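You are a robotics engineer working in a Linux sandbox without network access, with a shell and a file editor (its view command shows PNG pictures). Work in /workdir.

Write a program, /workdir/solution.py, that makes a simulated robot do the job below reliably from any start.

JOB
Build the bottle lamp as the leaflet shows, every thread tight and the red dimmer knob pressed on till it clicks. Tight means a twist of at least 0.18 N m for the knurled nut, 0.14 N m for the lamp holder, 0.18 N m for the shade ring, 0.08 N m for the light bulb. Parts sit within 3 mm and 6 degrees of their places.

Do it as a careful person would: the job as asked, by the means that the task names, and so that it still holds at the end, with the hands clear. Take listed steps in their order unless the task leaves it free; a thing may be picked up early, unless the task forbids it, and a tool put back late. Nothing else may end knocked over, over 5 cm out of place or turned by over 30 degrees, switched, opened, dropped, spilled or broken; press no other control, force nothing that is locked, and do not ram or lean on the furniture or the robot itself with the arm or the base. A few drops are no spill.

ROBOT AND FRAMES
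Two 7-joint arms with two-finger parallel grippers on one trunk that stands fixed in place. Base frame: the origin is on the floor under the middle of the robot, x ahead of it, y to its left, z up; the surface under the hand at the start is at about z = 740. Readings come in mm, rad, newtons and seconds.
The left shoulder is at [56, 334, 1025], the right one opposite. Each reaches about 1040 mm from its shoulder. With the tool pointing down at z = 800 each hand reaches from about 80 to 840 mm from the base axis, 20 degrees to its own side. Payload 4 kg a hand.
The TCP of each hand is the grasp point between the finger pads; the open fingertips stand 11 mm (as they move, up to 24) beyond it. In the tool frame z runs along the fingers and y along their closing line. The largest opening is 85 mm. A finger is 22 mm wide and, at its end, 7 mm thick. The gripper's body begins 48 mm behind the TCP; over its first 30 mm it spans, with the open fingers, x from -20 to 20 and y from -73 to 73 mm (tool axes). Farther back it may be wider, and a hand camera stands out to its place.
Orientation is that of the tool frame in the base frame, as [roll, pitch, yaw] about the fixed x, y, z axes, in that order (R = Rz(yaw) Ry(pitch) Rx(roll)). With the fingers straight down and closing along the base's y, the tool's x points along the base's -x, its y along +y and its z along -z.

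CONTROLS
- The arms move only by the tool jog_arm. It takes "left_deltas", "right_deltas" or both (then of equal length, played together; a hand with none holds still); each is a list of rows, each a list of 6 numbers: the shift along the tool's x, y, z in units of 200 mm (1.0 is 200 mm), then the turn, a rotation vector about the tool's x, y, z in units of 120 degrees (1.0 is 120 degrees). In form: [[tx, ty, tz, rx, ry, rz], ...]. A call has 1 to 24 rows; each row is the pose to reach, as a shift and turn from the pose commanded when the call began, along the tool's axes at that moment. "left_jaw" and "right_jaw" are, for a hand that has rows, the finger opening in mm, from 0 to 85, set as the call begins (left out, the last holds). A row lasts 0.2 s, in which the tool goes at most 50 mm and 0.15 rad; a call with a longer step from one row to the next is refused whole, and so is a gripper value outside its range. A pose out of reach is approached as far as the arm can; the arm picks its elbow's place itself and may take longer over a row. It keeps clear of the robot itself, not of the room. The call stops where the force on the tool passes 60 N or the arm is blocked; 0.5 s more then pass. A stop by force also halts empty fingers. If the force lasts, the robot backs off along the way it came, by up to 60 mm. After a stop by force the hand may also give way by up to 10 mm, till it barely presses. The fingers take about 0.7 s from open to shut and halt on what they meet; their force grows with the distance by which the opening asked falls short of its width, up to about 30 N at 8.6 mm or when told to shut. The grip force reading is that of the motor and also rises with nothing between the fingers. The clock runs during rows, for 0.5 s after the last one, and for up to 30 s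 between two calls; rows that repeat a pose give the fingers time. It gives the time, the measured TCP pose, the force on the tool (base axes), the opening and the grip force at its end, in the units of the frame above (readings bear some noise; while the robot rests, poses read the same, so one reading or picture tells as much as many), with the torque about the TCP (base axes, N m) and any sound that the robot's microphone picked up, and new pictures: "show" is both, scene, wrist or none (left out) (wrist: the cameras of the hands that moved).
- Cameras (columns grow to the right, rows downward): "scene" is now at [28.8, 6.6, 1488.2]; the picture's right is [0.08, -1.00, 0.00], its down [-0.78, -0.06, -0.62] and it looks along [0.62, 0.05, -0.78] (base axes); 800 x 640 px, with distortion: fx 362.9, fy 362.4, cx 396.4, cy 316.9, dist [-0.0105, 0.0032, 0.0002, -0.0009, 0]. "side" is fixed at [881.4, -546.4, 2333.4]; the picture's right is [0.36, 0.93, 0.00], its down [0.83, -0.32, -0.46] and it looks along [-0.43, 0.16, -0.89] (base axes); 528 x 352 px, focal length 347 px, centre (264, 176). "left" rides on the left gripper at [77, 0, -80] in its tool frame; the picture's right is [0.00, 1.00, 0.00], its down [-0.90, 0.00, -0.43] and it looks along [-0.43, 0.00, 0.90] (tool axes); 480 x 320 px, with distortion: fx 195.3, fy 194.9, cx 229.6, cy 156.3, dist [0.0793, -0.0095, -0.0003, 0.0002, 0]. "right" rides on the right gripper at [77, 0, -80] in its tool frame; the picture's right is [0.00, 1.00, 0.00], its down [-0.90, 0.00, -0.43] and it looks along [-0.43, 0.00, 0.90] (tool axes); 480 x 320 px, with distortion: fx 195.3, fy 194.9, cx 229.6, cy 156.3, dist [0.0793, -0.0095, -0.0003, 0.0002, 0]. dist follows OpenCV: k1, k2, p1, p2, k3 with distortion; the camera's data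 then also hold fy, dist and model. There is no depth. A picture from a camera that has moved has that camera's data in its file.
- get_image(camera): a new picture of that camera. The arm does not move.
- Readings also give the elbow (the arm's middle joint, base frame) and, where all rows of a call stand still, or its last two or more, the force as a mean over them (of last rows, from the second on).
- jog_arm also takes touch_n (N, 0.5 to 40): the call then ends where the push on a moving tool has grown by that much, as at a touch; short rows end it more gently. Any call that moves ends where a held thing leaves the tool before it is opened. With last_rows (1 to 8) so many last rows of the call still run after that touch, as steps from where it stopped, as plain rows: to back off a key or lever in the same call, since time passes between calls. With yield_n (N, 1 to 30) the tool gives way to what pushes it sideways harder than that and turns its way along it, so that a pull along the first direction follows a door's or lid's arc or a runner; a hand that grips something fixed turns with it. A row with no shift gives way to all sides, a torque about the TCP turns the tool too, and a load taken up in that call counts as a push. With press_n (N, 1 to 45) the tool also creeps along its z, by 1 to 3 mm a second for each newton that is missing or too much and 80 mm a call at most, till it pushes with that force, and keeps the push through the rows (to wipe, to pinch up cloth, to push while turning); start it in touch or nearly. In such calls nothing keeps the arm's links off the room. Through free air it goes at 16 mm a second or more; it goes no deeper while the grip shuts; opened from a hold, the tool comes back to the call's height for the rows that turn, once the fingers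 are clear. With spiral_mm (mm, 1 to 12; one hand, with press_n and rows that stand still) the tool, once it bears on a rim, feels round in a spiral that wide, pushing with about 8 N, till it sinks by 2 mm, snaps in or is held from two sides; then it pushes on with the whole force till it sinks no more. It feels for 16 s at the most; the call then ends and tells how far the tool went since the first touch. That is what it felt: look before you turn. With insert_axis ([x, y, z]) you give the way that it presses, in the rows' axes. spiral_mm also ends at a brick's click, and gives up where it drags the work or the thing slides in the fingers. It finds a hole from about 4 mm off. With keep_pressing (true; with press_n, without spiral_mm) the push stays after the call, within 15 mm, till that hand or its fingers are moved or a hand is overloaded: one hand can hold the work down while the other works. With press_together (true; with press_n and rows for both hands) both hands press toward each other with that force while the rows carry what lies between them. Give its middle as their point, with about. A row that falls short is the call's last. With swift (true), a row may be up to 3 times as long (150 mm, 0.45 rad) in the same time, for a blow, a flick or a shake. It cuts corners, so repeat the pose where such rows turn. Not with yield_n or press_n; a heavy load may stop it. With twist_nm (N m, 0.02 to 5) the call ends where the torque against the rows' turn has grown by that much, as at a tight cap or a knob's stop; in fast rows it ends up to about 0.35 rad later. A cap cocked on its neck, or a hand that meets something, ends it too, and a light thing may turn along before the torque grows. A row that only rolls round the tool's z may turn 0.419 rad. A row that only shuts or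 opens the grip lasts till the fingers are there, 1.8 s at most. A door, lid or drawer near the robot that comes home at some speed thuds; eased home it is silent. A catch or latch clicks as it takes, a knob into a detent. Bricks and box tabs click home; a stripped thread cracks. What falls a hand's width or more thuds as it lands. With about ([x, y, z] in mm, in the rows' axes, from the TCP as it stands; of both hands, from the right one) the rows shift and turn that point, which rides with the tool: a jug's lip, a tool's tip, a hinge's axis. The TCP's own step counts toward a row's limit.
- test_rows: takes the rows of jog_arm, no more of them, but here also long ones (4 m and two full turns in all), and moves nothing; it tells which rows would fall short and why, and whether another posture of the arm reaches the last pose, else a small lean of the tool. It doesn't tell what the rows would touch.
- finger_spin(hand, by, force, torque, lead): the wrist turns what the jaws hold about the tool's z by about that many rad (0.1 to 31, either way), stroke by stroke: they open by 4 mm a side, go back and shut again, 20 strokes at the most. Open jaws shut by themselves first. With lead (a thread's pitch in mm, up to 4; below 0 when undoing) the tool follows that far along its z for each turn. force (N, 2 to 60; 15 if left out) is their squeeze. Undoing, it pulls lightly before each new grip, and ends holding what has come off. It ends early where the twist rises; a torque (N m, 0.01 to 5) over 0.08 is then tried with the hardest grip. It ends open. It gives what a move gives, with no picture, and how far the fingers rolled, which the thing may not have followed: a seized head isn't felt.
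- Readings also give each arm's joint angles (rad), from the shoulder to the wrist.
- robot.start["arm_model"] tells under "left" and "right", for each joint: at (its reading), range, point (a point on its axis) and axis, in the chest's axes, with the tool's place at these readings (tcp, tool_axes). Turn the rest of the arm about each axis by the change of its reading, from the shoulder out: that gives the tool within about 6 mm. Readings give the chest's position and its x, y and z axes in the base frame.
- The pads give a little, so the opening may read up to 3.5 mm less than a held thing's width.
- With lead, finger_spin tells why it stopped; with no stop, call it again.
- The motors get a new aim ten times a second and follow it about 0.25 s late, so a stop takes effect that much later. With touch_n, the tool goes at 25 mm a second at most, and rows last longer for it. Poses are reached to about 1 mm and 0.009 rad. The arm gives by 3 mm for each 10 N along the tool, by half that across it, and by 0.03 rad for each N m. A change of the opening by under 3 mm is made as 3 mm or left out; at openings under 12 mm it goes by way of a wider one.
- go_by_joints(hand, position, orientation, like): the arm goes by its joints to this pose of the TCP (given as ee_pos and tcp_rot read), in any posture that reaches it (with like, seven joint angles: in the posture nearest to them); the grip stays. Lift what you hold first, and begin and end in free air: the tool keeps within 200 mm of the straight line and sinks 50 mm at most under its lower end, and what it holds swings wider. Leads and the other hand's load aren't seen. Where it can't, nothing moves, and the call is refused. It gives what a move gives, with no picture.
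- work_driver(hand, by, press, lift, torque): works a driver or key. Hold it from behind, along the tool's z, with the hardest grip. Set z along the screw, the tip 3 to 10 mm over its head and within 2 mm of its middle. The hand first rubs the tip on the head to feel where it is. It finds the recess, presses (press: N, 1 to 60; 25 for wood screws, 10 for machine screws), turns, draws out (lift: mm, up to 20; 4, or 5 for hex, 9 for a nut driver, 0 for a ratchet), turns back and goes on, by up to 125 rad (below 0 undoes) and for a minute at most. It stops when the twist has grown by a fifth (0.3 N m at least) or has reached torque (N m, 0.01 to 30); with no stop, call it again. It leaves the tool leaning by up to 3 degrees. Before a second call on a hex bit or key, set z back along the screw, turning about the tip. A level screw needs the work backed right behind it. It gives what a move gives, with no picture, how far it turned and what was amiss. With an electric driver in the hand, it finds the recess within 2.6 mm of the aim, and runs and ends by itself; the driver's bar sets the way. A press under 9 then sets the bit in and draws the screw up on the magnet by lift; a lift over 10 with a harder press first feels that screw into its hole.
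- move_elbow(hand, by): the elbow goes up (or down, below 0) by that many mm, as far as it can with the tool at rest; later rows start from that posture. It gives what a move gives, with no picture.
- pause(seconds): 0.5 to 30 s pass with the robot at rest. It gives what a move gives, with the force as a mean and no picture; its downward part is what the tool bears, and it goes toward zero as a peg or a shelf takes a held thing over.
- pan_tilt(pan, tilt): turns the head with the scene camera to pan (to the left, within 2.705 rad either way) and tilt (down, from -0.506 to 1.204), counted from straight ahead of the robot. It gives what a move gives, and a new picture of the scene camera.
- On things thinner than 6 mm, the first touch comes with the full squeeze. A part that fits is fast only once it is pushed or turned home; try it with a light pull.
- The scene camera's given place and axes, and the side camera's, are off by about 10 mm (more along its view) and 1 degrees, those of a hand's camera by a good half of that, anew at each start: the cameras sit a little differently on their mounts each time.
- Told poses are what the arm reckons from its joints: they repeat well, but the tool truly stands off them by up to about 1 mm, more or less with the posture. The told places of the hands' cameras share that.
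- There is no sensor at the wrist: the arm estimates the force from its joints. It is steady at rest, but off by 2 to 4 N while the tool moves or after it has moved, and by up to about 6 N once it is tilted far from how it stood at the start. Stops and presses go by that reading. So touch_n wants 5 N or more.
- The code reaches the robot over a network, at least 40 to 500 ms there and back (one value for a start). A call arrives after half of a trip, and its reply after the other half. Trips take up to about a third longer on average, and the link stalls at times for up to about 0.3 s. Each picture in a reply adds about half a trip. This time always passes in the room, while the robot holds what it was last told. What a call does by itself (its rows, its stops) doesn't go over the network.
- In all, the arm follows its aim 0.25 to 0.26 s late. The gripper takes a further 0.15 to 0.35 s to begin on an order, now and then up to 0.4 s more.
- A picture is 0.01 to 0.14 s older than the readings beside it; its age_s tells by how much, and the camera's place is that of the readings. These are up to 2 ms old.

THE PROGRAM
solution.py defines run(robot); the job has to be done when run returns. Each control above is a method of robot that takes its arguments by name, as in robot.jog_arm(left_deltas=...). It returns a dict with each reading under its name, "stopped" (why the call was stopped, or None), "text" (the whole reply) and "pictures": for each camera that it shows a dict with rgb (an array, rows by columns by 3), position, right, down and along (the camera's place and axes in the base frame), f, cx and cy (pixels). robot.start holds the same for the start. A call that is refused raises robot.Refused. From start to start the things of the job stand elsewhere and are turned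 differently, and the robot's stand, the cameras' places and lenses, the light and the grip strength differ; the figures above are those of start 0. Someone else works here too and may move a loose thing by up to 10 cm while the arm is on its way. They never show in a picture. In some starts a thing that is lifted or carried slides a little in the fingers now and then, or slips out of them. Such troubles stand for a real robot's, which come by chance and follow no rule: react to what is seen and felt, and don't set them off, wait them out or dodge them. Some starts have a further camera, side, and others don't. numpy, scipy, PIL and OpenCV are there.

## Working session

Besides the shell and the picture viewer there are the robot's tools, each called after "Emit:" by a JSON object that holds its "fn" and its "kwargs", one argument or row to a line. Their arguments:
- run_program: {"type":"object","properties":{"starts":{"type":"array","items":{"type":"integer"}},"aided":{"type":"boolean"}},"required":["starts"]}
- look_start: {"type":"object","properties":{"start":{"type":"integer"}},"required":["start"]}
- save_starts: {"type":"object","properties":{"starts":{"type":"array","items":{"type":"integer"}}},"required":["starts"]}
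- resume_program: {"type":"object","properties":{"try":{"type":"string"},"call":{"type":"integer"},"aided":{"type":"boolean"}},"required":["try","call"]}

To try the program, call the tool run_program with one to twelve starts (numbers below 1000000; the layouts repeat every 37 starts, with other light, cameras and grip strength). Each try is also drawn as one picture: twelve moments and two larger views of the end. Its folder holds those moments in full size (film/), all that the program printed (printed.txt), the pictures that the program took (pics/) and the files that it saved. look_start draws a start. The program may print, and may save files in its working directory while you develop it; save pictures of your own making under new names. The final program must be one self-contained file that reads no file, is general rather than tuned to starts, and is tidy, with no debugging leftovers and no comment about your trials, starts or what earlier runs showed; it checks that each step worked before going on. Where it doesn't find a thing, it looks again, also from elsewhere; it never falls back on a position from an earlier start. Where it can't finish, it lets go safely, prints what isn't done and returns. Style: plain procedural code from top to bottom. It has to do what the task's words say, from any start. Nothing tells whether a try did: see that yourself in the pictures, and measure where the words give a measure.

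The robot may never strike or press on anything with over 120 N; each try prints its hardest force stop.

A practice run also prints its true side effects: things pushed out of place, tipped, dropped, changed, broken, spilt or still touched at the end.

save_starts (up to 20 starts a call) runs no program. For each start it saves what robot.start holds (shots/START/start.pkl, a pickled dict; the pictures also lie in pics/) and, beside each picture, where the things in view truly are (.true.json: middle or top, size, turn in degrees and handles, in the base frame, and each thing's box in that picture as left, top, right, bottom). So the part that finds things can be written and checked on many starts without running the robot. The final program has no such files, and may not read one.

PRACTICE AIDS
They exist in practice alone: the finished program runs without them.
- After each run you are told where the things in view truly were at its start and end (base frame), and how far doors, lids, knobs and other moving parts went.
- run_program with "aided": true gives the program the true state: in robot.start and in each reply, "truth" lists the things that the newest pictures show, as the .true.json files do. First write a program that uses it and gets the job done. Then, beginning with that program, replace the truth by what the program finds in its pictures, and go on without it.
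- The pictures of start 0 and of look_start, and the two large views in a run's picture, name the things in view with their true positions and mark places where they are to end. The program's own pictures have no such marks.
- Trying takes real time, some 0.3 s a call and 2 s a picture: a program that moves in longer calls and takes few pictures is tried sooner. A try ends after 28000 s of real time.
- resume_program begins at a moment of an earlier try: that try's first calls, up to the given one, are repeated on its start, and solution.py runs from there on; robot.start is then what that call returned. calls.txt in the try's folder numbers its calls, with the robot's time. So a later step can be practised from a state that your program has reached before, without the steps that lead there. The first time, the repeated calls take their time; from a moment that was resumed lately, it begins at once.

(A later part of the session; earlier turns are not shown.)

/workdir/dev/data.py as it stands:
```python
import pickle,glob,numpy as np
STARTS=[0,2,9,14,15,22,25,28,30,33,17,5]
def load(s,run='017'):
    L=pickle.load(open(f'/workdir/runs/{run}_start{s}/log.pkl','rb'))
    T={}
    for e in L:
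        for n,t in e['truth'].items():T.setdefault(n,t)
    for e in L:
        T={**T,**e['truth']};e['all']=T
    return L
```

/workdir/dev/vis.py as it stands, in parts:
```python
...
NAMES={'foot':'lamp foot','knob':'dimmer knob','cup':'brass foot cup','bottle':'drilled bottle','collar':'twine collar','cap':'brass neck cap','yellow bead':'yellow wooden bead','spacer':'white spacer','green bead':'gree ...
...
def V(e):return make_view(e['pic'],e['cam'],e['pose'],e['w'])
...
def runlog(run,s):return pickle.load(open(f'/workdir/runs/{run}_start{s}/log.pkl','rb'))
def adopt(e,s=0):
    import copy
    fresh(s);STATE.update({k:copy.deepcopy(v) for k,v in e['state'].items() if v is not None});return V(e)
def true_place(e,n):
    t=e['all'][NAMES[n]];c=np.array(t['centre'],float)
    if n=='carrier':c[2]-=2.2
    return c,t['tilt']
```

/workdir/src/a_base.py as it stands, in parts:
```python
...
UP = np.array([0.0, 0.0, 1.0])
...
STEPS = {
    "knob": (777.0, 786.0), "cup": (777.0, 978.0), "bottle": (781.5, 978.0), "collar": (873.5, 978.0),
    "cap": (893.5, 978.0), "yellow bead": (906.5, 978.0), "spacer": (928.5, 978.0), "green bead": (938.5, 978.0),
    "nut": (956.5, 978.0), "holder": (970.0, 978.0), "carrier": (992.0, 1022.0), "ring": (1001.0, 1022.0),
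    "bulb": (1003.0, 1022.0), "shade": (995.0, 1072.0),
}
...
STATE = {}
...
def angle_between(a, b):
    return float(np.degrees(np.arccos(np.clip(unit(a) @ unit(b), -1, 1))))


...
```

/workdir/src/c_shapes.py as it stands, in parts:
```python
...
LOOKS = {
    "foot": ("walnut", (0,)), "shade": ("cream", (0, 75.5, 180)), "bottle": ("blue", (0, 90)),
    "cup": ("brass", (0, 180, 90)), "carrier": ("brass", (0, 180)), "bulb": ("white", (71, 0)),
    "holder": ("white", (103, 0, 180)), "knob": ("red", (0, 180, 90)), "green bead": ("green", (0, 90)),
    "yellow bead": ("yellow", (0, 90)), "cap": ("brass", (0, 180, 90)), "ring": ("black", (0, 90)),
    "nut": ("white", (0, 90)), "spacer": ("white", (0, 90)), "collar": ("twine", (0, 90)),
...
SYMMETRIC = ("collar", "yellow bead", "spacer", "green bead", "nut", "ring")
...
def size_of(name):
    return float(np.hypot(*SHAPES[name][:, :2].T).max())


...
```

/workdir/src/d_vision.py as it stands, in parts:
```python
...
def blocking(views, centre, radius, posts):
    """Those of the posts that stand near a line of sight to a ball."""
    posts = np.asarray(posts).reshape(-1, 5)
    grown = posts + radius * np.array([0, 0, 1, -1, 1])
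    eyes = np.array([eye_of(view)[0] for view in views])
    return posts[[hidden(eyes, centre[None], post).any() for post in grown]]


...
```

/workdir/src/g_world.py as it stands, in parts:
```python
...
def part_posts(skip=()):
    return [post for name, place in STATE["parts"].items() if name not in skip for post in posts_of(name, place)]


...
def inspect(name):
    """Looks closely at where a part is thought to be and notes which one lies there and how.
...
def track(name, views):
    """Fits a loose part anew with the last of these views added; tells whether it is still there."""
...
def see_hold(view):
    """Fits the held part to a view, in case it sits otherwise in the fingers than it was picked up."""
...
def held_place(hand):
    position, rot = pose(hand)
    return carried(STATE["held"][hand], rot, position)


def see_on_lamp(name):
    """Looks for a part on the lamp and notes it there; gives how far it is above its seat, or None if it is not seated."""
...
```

```bash
cd /workdir && cat > tmp/replay.py <<'EOF'
exec(open('/workdir/dev/vis.py').read())
# replay.py what run:start ...   (what: inspect, lamp, hold, track)
what=sys.argv[1].split(',');only=os.environ.get('ONLY')
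def D(n,p,e):
    t=e['all'][NAMES[n]];c=true_place(e,n)[0];tilt=angle_between(p['axis'],UP)
    dt=min(tilt,180-tilt)-min(t['tilt'],180-t['tilt']) if n in SYMMETRIC else tilt-t['tilt']
    return p['centre']-c,dt
def F(d,dt):return '%5.1f %5.1f %5.1f t%3.0f%s'%(*d,dt,' !!' if np.hypot(*d[:2])>2.2 or abs(d[2])>2.5 or abs(dt)>5 else '')
for a in sys.argv[2:]:
    run,s=a.split(':');s=int(s);L=runlog(run,s)
    for k,e in enumerate(L):
        n=e['step'];ctx=e['ctx']
        if n not in LOOKS or (only and n not in only.split(',')):continue
        v=adopt(e,s);look_at=lambda *a,**k:v;pose=lambda h:v['tool'];tag='%d#%d %-11s'%(s,k,n)
        try:
            if 'inspect' in what and ctx[-2:]==['inspect','look_at'] and n in STATE['parts']:
                ok=inspect(n);p=STATE['parts'].get(n);print(tag,'inspect',p and '%.2f %.2f %s'%(p.get('score',0),p.get('edges',0),F(*D(n,p,e))))
            if 'track' in what and ctx[-1:]==['pick']:
                ok=track(n,[V(L[k-1]),v]);p=STATE['parts'][n];r=rated([v],n,p['centre'],p['axis'],blocking([v],p['centre'],2*size_of(n),part_posts([n])));print(tag,'track',ok,'%.2f %.2f %s'%(r['score'],r['edges'],F(*D(n,p,e))))
            if 'lamp' in what and ctx[-2:]==['see_on_lamp','look_at']:
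                _r=rated;got=[]
                def rated(*a):got.append(_r(*a));return got[-1]
                try:r=see_on_lamp(n)
                finally:rated=_r
                print(tag,'on lamp',None if r is None else round(r,1),'true %.0f'%(e['all'][NAMES[n]]['foot_top_z'][0]-STEPS[n][0]),' / '.join('%.2f %.2f %s'%(p['score'],p['edges'],F(*D(n,p,e))) for p in got[:1 if np.allclose(got[0]['centre'],got[1]['centre'],atol=1) else 2]),'foot',D('foot',STATE['parts']['foot'],e)[0][:2].round(1))
            if 'hold' in what and ctx[-1:]==['line_up']:
                h=STATE['held'][v['hand']]
                if 'up' not in h:
                    j=max(j for j in range(k) if L[j]['ctx'][-1:]==['pick']);h['up']=L[j]['pose'][1].T@UP
                    if L[k-1]['ctx'][-1:]!=['pick']:continue
                g=held_place(v['hand']);_r=refine;got=[]
                def refine(*a,**k):got.append(_r(*a,**k));return got[-1]
                try:p=see_hold(v)
                finally:refine=_r
                print(tag,'hold prior',F(*D(n,g,e)),'| fit',F(*D(n,p,e)),'| %.2f alt %.2f'%(got[-1][2],max(x[2] for x in got[:-1])))
        except StepFailed as x:print(tag,x)
EOF
export OMP_NUM_THREADS=1 OPENBLAS_NUM_THREADS=1; python3 tmp/replay.py hold 018:5 018:9 018:0 > tmp/o1 2>&1 & python3 tmp/replay.py lamp 018:5 018:9 018:0 > tmp/o2 2>&1; wait; cat tmp/o1 tmp/o2
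```

```text
5#14 knob        hold prior  -0.2   0.5   0.1 t  0 | fit   6.6   0.4  -1.6 t  0 !! | 1.00 alt 0.90
5#20 cup         hold prior  -0.1  -0.4  -0.8 t  0 | fit  -0.2  -0.5  -1.1 t  2 | 0.81 alt 0.81
5#24 bottle      hold prior   0.7   0.3   0.4 t -1 | fit   0.4   0.2   0.3 t -1 | 0.66 alt 0.79
5#29 collar      hold prior   0.6   0.3   1.4 t -3 | fit   0.7   0.3  -1.3 t -2 | 0.74 alt 0.74
5#37 cap         hold prior   0.1  -0.1  -0.6 t  0 | fit  -0.0  -0.1  -0.6 t  0 | 0.90 alt 0.93
5#42 yellow bead hold prior  -1.4  -0.7   2.3 t -1 | fit  -0.9  -0.4   2.3 t -1 | 0.87 alt 0.88
5#46 spacer      hold prior   1.3  -0.3   1.4 t -1 | fit   0.3   2.9  -2.6 t -1 !! | 0.77 alt 0.53
5#51 green bead  hold prior   0.8  -0.9   1.1 t  0 | fit   0.3  -0.3   1.1 t  2 | 0.97 alt 0.97
5#55 nut         hold prior  -0.1   0.5   0.5 t  0 | fit  -0.1   0.2   0.5 t  0 | 0.73 alt 0.73
5#61 holder      hold prior  -0.5  -0.1   0.5 t -1 | fit  -1.6  -0.1   1.7 t  2 | 0.52 alt 0.52
5#69 carrier     hold prior   0.9  -1.0  -0.4 t -0 | fit   0.5  -1.1  -0.4 t -0 | 0.79 alt 0.79
5#74 ring        hold prior   0.4  -0.7  -0.1 t  0 | fit   0.3  -0.9  -0.1 t  3 | 0.72 alt 0.73
5#81 bulb        hold prior  -0.2   0.0   0.8 t -1 | fit  -0.2  -0.1   0.3 t -0 | 0.84 alt 0.83
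5#87 shade       hold prior   0.1  -0.3  -0.1 t  0 | fit  -0.3   0.0  -0.1 t  1 | 0.54 alt 0.51
9#12 knob        hold prior  -0.2   0.3   0.3 t  0 | fit   0.3   0.4   0.3 t  0 | 1.00 alt 1.00
9#16 cup         hold prior   0.3  -0.8  -0.2 t  0 | fit   0.3  -0.7  -0.2 t  1 | 0.70 alt 0.71
9#20 bottle      hold prior  -0.2   0.2  -0.6 t  0 | fit  -0.7   0.3  -0.6 t  0 | 0.79 alt 0.84
9#25 collar      hold prior  -0.1  -0.4  -0.7 t  0 | fit   0.2   0.1  -2.1 t  2 | 0.84 alt 0.83
9#29 cap         hold prior  -0.3   0.5  -0.1 t  0 | fit  -0.3   0.4  -0.1 t  0 | 0.90 alt 0.92
9#33 yellow bead hold prior  -0.8   0.7   1.0 t -1 | fit   0.0   0.8   1.0 t -1 | 0.84 alt 0.90
9#38 yellow bead hold prior   0.0  -0.0   0.6 t -1 | fit   0.0  -0.0   0.6 t -1 | 0.93 alt 0.93
9#43 yellow bead hold prior  -0.4  -0.3   0.1 t -1 | fit  -0.5   0.5   0.2 t -1 | 0.85 alt 0.88
9#49 yellow bead hold prior   0.2   0.1   1.8 t -3 | fit  -0.9   0.2   1.8 t -1 | 0.97 alt 0.96
9#54 yellow bead hold prior  -0.7   0.2   0.3 t  0 | fit  -0.8   0.5   0.4 t  1 | 0.89 alt 0.89
9#60 yellow bead hold prior   0.1  -0.1   1.9 t -5 | fit  -0.1   0.0   1.9 t  0 | 0.90 alt 0.91
9#65 spacer      hold prior  -0.3  -0.1   0.4 t  0 | fit  -0.2   0.2   0.4 t  0 | 0.70 alt 0.60
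9#69 green bead  hold prior  -0.3   0.4  -0.4 t -3 | fit  -0.9   0.4  -0.4 t -2 | 0.94 alt 0.94
9#73 nut         hold prior  -0.9  -0.3  -0.4 t  0 | fit  -0.7  -0.2  -0.4 t  0 | 0.76 alt 0.47
9#79 holder      hold prior  -0.9   1.8  -0.2 t-18 !! | fit  -1.0   2.1  -3.8 t -3 !! | 0.21 alt 0.71
9#86 carrier     hold prior  -0.0  -0.4   0.5 t  0 | fit  -0.3  -0.4   0.5 t  0 | 0.80 alt 0.77
9#90 ring        hold prior  -0.3   0.3  -0.0 t  1 | fit  -0.3   0.5  -0.0 t  3 | 0.77 alt 0.77
9#100 bulb        hold prior   0.1   0.9   1.0 t -2 | fit   0.0   0.9   1.0 t -1 | 0.81 alt 0.90
9#119 shade       hold prior  -0.1   0.0  -0.4 t  0 | fit  -0.6   0.2  -0.4 t  0 | 0.56 alt 0.47
0#12 knob        hold prior   0.5   1.2   0.2 t  0 | fit   0.3   0.8   0.2 t  0 | 1.00 alt 1.00
0#17 knob        hold prior   0.4  -0.0   0.4 t  0 | fit   0.5   0.3   0.4 t  0 | 0.97 alt 1.00
0#23 cup         hold prior  -0.3  -0.1   0.4 t  0 | fit   0.2   0.8   0.2 t  1 | 0.90 alt 0.91
0#27 bottle      hold prior   0.3   1.1   0.7 t  0 | fit   0.2   1.1   0.7 t  0 | 0.78 alt 0.89
0#33 collar      hold prior   0.3   0.7   1.8 t -1 | fit   0.5   0.9  -0.9 t  0 | 0.84 alt 0.85
0#39 cap         hold prior   0.4   0.7  -0.5 t  0 | fit   0.6   0.7   0.4 t  0 | 0.81 alt 0.82
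0#43 yellow bead hold prior   0.7  -0.4  -0.6 t  0 | fit   0.7  -0.4   0.8 t  1 | 0.93 alt 0.93
0#49 yellow bead hold prior   0.0  -0.2   1.0 t -6 !! | fit   0.2  -0.0   0.9 t  1 | 0.75 alt 0.96
0#55 yellow bead hold prior   0.1   0.2   1.9 t -7 !! | fit  -0.0   0.3   2.0 t -4 | 0.89 alt 0.91
0#62 yellow bead hold prior  -0.2  -0.5  -0.3 t -5 | fit  -0.8  -0.5  -0.2 t  2 | 0.99 alt 0.99
0#68 yellow bead hold prior  -0.1  -0.3  -0.7 t  0 | fit   0.2  -0.1  -0.7 t  2 | 0.91 alt 0.92
0#72 spacer      hold prior   0.4   1.1  -0.1 t -1 | fit   0.5   0.4  -0.1 t -1 | 0.75 alt 0.81
0#80 spacer      hold prior   0.1   0.3  -0.4 t  0 | fit  -0.2   0.1  -0.4 t  3 | 0.78 alt 0.80
0#84 green bead  hold prior   0.5  -0.3  -0.1 t  0 | fit  -0.6   0.5  -0.1 t  2 | 0.99 alt 0.99
0#91 green bead  hold prior   0.7   0.7   2.2 t -7 !! | fit   0.7   0.7   2.2 t -1 | 0.98 alt 0.98
0#97 green bead  hold prior  -0.8  -0.2  -0.7 t -6 !! | fit  -1.0  -0.2  -0.6 t  2 | 0.92 alt 0.93
0#105 green bead  hold prior   0.5   0.9   1.8 t -8 !! | fit   0.2   0.6   1.8 t  2 | 1.00 alt 1.00
0#112 green bead  hold prior   0.2   0.7   0.7 t -8 !! | fit  -0.1   0.5   0.6 t -3 | 0.93 alt 0.94
0#117 green bead  hold prior  -0.1  -0.5  -0.1 t -1 | fit   0.3   0.8   1.7 t  3 | 0.73 alt 0.89
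0#122 green bead  hold prior  -0.1   0.3   0.6 t -1 | fit  -0.6   0.4   0.6 t  2 | 0.99 alt 0.99
5#17 knob        on lamp 0.0 true 2 0.97 0.97   0.0  -0.2  -1.0 t  0 foot [-0.7  0.5]
5#21 cup         on lamp 1.5 true 0 0.82 0.88  -0.1   0.0   1.8 t  0 foot [ 0.3 -0.1]
5#25 bottle      on lamp 0.8 true 0 0.62 0.62   2.1  -0.4   0.3 t  0 foot [ 2.1 -0.1]
5#30 collar      on lamp -1.9 true -0 0.28 0.63  -1.9   0.1  -2.7 t -1 !! foot [0.2 0.3]
5#38 cap         on lamp 0.0 true 0 0.66 0.73   0.1  -0.4   0.0 t  0 foot [0.2 0. ]
5#43 yellow bead on lamp 0.1 true 0 0.77 0.78   1.1   0.2  -0.4 t  0 foot [1.1 0.4]
5#48 spacer      on lamp -1.0 true 0 0.26 0.60   1.4   1.1  -1.5 t  0 foot [1.4 0.4]
5#52 green bead  on lamp -0.3 true 0 0.84 0.91   1.4   0.3  -0.8 t  0 foot [ 0.9 -0.1]
5#56 nut         on lamp 9.3 true 10 0.74 0.86  -0.3  -0.4   0.3 t  0 foot [-0.4 -0.5]
5#58 nut         on lamp 0.5 true 0 0.64 0.80   1.0   0.1   0.5 t  0 foot [ 1.  -0.1]
5#62 holder      on lamp 4.9 true 5 0.27 0.57   0.2  -0.4  -0.1 t  0 foot [ 1.3 -0.5]
5#64 holder      on lamp 0.5 true 0 0.70 0.70   0.1  -0.5   0.5 t  0 foot [ 0.3 -0.9]
5#70 carrier     on lamp 0.2 true 0 0.48 0.57  -2.0   0.1  -0.2 t  0 foot [-1.6 -0.3]
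5#71 carrier     on lamp 0.7 true 0 0.54 0.72  -0.9   0.2   0.3 t  0 foot [-0.5  0. ]
5#75 ring        on lamp 2.8 true 6 0.76 0.79   1.3  -0.7  -3.4 t  0 !! foot [-0.6 -0.5]
5#77 ring        on lamp 0.2 true 0 0.72 0.82   0.9  -0.3  -0.0 t  0 foot [ 0.9 -0.8]
5#82 bulb        on lamp 9.0 true 8 0.56 0.80   0.2   1.2   0.5 t  0 foot [0.2 1.2]
5#84 bulb        on lamp 0.7 true 0 0.68 0.74   0.7  -0.8   1.2 t  0 foot [ 0.8 -0.8]
5#88 shade       on lamp 0.0 true 0 0.53 0.74   1.0   4.0   0.0 t  0 !! foot [1.8 3.5]
9#13 knob        on lamp 0.0 true 0 0.96 0.97  -0.9  -0.0   0.0 t  0 foot [0.3 1. ]
9#17 cup         on lamp 0.0 true 0 0.77 0.83  -0.8   0.9   0.4 t  0 foot [-0.6  0.4]
9#22 bottle      on lamp 0.6 true 0 0.67 0.67  -1.6  -1.2   0.1 t  0 foot [-0.6 -1.1]
9#26 collar      on lamp 0.1 true -0 0.31 0.66  -0.5   0.5  -0.7 t -2 foot [0.2 0.1]
9#30 cap         on lamp 1.0 true 0 0.70 0.84  -0.1   0.3   1.0 t  0 foot [-0.  -0.1]
9#44 yellow bead on lamp -1.0 true 0 0.85 0.88   0.5   0.1  -1.5 t  0 foot [-0.4 -0.7]
9#45 yellow bead on lamp -1.5 true 0 0.77 0.81   1.0   0.8  -2.0 t  0 foot [0.2 0.1]
9#55 yellow bead on lamp 0.5 true 0 0.83 0.84   0.0   0.4  -0.0 t  0 foot [-0.9  1.4]
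9#56 yellow bead on lamp -0.8 true 0 0.84 0.85  -0.6   0.2  -1.3 t  0 foot [-0.8  1.1]
9#62 yellow bead on lamp 0.1 true 0 0.77 0.82   0.1  -0.0  -0.4 t  0 foot [0.1 1.1]
9#66 spacer      on lamp -0.6 true 0 0.58 0.62  -1.0  -0.1  -1.1 t  0 foot [-0.1  0.8]
9#70 green bead  on lamp 1.0 true 0 0.82 0.91  -1.2  -0.3   0.5 t  0 foot [-0.2 -0.3]
9#74 nut         on lamp 11.4 true 10 0.62 0.78  -1.6  -0.4   2.4 t  0 foot [-0.7 -0.4]
9#76 nut         on lamp -0.2 true 0 0.55 0.75  -0.1   0.1  -0.2 t  0 foot [-0.1 -0.3]
9#81 holder      on lamp 4.2 true 5 0.75 0.74   0.1   0.5  -0.8 t  0 foot [0.4 0.5]
9#83 holder      on lamp 0.2 true 0 0.38 0.65   0.1   0.6   0.2 t  0 foot [0.5 0.7]
9#87 carrier     on lamp -1.5 true 0 0.63 0.73   1.4   0.8  -1.9 t  0 foot [0.4 0.5]
9#91 ring        on lamp 3.6 true 6 0.76 0.82   1.4   0.7  -2.6 t  0 !! foot [ 0.3 -0.2]
9#93 ring        on lamp 0.7 true 0 0.69 0.78   0.1   0.0   0.5 t  0 foot [-0.1 -0.2]
9#94 ring        on lamp -0.3 true 0 0.73 0.77   0.0   0.7  -0.5 t  0 foot [-0.1  0.7]
9#96 ring        on lamp -0.7 true 0 0.67 0.75  -0.0  -0.9  -0.9 t  0 foot [-0.2 -0.9]
9#102 bulb        on lamp 9.0 true 8 0.69 0.84   0.2  -0.4   0.5 t  0 foot [-0.  -0.4]
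9#104 bulb        on lamp 0.4 true 0 0.22 0.67  -0.0   0.9   0.9 t  0 foot [-0.1  0.9]
9#120 shade       on lamp 0.0 true 0 0.49 0.80  -0.3   0.4   0.0 t  0 foot [ 0.8 -0.3]
9#121 shade       on lamp 0.0 true 0 0.48 0.77  -0.3   0.3   0.0 t  0 foot [ 0.5 -0.1]
9#124 shade       on lamp 0.0 true 0 0.47 0.80  -0.3   0.2   0.0 t  0 foot [ 1. -1.]
0#18 knob        on lamp 0.0 true 0 0.97 0.97  -1.0  -0.2   0.0 t  0 foot [-0.2  0.8]
0#24 cup         on lamp 1.2 true 0 0.85 0.92   0.6   0.9   1.6 t  0 foot [1.  0.3]
0#29 bottle      on lamp 1.9 true 0 0.66 0.69   0.9   0.3   1.4 t  0 foot [1.  0.1]
0#34 collar      on lamp -1.2 true -0 0.44 0.84  -0.6   0.7  -2.0 t -2 foot [0.5 1. ]
0#40 cap         on lamp 1.7 true 0 0.70 0.78   0.9   0.7   1.7 t  0 foot [1.5 0.5]
0#44 yellow bead on lamp 2.0 true 0 0.80 0.84  -0.6   0.2   1.5 t  0 foot [1.4 1.1]
0#45 yellow bead on lamp 1.6 true 0 0.81 0.85  -0.5   0.3   1.1 t  0 foot [1.1 1.3]
0#51 yellow bead on lamp 0.3 true 0 0.84 0.87  -0.7   0.3  -0.2 t  0 foot [ 0.  -0.2]
0#52 yellow bead on lamp 0.1 true 0 0.82 0.85   0.1   0.3  -0.4 t  0 foot [0.6 0. ]
0#57 yellow bead on lamp -0.2 true 0 0.82 0.83  -0.3   0.5  -0.7 t  0 foot [-0.5  0.3]
0#58 yellow bead on lamp -0.9 true 0 0.84 0.87   0.2   0.1  -1.4 t  0 foot [-0.8  0.1]
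0#69 yellow bead on lamp -0.4 true 0 0.86 0.90  -0.0   0.2  -0.9 t  0 foot [ 0.  -0.4]
0#81 spacer      on lamp -0.7 true 0 0.66 0.87  -0.6   1.8  -1.2 t  0 foot [0.  1.8]
0#85 green bead  on lamp -0.2 true 0 0.87 0.90  -0.6  -0.2  -0.7 t  0 foot [ 0.5 -0.1]
0#86 green bead  on lamp -0.3 true 0 0.83 0.84  -0.5  -0.4  -0.8 t  0 foot [ 0.5 -0.3]
0#92 green bead  on lamp 3.0 true 0 0.74 0.80  -0.4   0.0   2.5 t  0 foot [1.6 0.7]
0#93 green bead  on lamp 1.0 true 0 0.82 0.84   0.5  -0.2   0.5 t  0 foot [1.5 0.9]
0#99 green bead  on lamp 0.4 true 0 0.89 0.91  -1.2  -0.4  -0.1 t  0 foot [ 0.4 -0.3]
0#100 green bead  on lamp -0.7 true 0 0.85 0.84   0.1  -1.4  -1.2 t  0 foot [ 0.2 -0.9]
0#107 green bead  on lamp None true 0 0.84 0.91  -1.5  -1.4   3.4 t  0 !! foot [ 1.2 -0. ]
0#108 green bead  on lamp 2.7 true 0 0.78 0.85  -0.7  -0.4   2.2 t  0 foot [1.1 0.5]
0#123 green bead  on lamp -0.3 true 0 0.94 0.97   0.3  -0.0  -0.8 t  0 foot [ 0.3 -0.7]
0#124 green bead  on lamp -0.6 true 0 0.87 0.88   0.1  -0.3  -1.1 t  0 foot [ 0.1 -1.1]
```

```bash
cd /workdir; ls; wc -l src/*; cat mk.sh; cat dev/spy.py
```

```text
dev
mk.sh
pics
runs
shots
solution.py
src
src_bak1
src_bak2
start0
tmp
   111 src/a_base.py
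   384 src/b_motion.py
   166 src/c_shapes.py
   279 src/d_vision.py
   116 src/e_calib.py
   242 src/f_find.py
   273 src/g_world.py
   198 src/h_plan.py
   325 src/i_steps.py
  2094 total
#!/bin/bash
# ./mk.sh            -> final program;   ./mk.sh dev/spy.py [more] -> with development additions
cat src/[a-z]_*.py "$@" > solution.py && python3 -c "compile(open('solution.py').read(),'solution.py','exec')"


# ======================================================== development only
import pickle,time,traceback,copy
np.set_printoptions(precision=1,suppress=True,linewidth=190)
NAMES={'foot':'lamp foot','knob':'dimmer knob','cup':'brass foot cup','bottle':'drilled bottle','collar':'twine collar','cap':'brass neck cap','yellow bead':'yellow wooden bead','spacer':'white spacer','green bead':'green wooden bead','nut':'knurled nut','holder':'lamp holder','carrier':'shade carrier','ring':'shade ring','bulb':'light bulb','shade':'lamp shade'}
TR={};LOG=[];DET=open('detail.txt','w');CTX=[]
def say(*a):print('%6.0f'%STATE['reply']['time'],*a,file=DET,flush=True)
def tool_angles(rot):
    a,r,p=Rotation.from_matrix(rot@np.diag([1.,-1,-1])).as_euler('ZXY',degrees=True);return np.array([a,-p,r]).round()
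def err(n,pl):
    t=TR.get(NAMES[n])
    if t is None or pl is None:return '?'
    c=np.array(t['centre'],float)
    if n=='carrier':c[2]-=2.2
    tilt=angle_between(pl['axis'],UP)
    dt=min(tilt,180-tilt)-min(t['tilt'],180-t['tilt']) if n in SYMMETRIC else tilt-t['tilt']
    d=pl['centre']-c
    return 'err %s tilt %.0f(%.0f)%s'%(d,tilt,t['tilt'],' !!' if np.hypot(*d[:2])>2.2 or abs(d[2])>2.5 or abs(dt)>5 else '')
class Tap:
    def __init__(s,r):s.r=r;s.start=r.start;s.Refused=r.Refused
    def __getattr__(s,n):
        def f(**a):
            r=getattr(s.r,n)(**a)
            for t in r.get('truth') or []:TR[t['name']]=dict(t,time=r.get('time'))
            ex=[l for l in r['text'].split('\n') if l.startswith(('heard','fingers rolled','the left tool went','the right tool went'))]
            if r.get('stopped') or ex or 'press_n' in a:
                h=a.get('hand') or ('left' if 'left_deltas' in a else 'right')
                say('     ',n,{k:v for k,v in a.items() if k in('press_n','touch_n','spiral_mm')},(r.get('stopped') or '')[:95].split(';')[0],ex,r.get(h+'_ee_pos'),'F',r.get(h+'_contact_force'),'w',r.get(h+'_grip_width'))
            return r
        return f
def spy(name,after):
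    fn=globals()[name]
    def w(*a,**k):
        CTX.append(name);t0=time.process_time()
        try:r=fn(*a,**k)
        finally:CTX.pop()
        try:
            m=after(r,*a)
            if m is not None:say('  '*len(CTX),name,m,'(%.1fs)'%(time.process_time()-t0) if time.process_time()-t0>4 else '')
        except Exception as e:say('spy',name,repr(e))
        return r
    globals()[name]=w
def _look(v,h):
    keep={k:copy.deepcopy(STATE.get(k)) for k in('parts','built','held','fallen','mounts','wood','board','leaflet','shaft','lost at')}
    LOG.append(dict(ctx=list(CTX),cam=h,pic=STATE['pictures'][h],pose=v['tool'],w=v['width'],time=STATE['reply']['time'],all=dict(TR),state=keep,step=STATE.get('step')))
    return '#%d %s %s %s'%(len(LOG)-1,h[0],v['tool'][0].round(),tool_angles(v['tool'][1]))
def sc(n):
    p=STATE['parts'].get(n);return '%s score %.2f %s'%(n,p.get('score',-1),err(n,p)) if p else n+' none'
spy('look',_look)
spy('find_parts',lambda r,v:'\n'+'\n'.join('            '+sc(n) for n in LOOKS))
spy('inspect',lambda r,n:sc(n))
spy('track',lambda r,n,v:'%s %s'%(r,sc(n)))
spy('plan_grasp',lambda g,n,o:'%s %s'%(o.__name__,g and '%s merit %.1f phi %.0f tool %s jaw %.0f'%(g['hand'],g['merit'],np.degrees(np.arctan2(g['hold']['axis'][0],-g['hold']['axis'][2])),tool_angles(g['rot']),g['jaw'])))
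spy('grip',lambda r,h,n,p:'%s w %.1f'%(r,opening(h)))
_see_hold=see_hold
def see_hold(v):
    g=held_place(v['hand']);n=STATE['held'][v['hand']]['name'];p=_see_hold(v)
    say('  '*len(CTX),'see_hold',n,'moved',v['tool'][1].T@(p['centre']-g['centre']),'%.1f deg'%angle_between(p['axis'],g['axis']),err(n,p));return p
spy('see_lamp',lambda r,*a:err('foot',STATE['parts']['foot']))
spy('find_shaft',lambda r,*a:'%s %s %s'%(r,r and '%.1f at %.0f'%(np.linalg.norm(STATE['shaft']),heading(STATE['shaft'])),'lamp foot' in TR and wrap(TR['lamp foot']['yaw']-90)))
spy('see_on_lamp',lambda r,n:'rise %s %s true %s'%(r if r is None else round(r,1),sc(n),TR.get(NAMES[n],{}).get('foot_top_z')))
spy('lower_part',lambda r,h,n:'%s underside %.1f'%(r,underside(h)))
spy('press_knob',lambda r,h:'%s underside %.1f'%(r,underside(h)))
spy('screw_down',lambda r,n:r)
spy('hunt',lambda r,n:n)
spy('set_down',lambda r,h:h)
spy('pass_over',lambda r,h:h)
spy('look_at',lambda *a:None)
spy('line_up',lambda *a:None)
spy('pick',lambda *a:None)
_persist=persist
def persist(step,name):
    def s(n):
        STATE['step']=n;say('STEP',n,STATE['setbacks'])
        try:return step(n)
        except (StepFailed,STATE['robot'].Refused) as e:say('FAILED',n,e,[f.name for f in traceback.extract_tb(e.__traceback__) if f.name not in('w','s')]);raise
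    return _persist(s,name)
_run=run
def run(robot):
    for t in robot.start.get('truth') or []:TR[t['name']]=t
    try:_run(Tap(robot))
    except Exception:print(traceback.format_exc()[-1500:]);say(traceback.format_exc())
    finally:
        print('robot time %.0f, cpu %.0f'%(STATE['reply']['time'],time.process_time()));pickle.dump(LOG,open('log.pkl','wb'))
```

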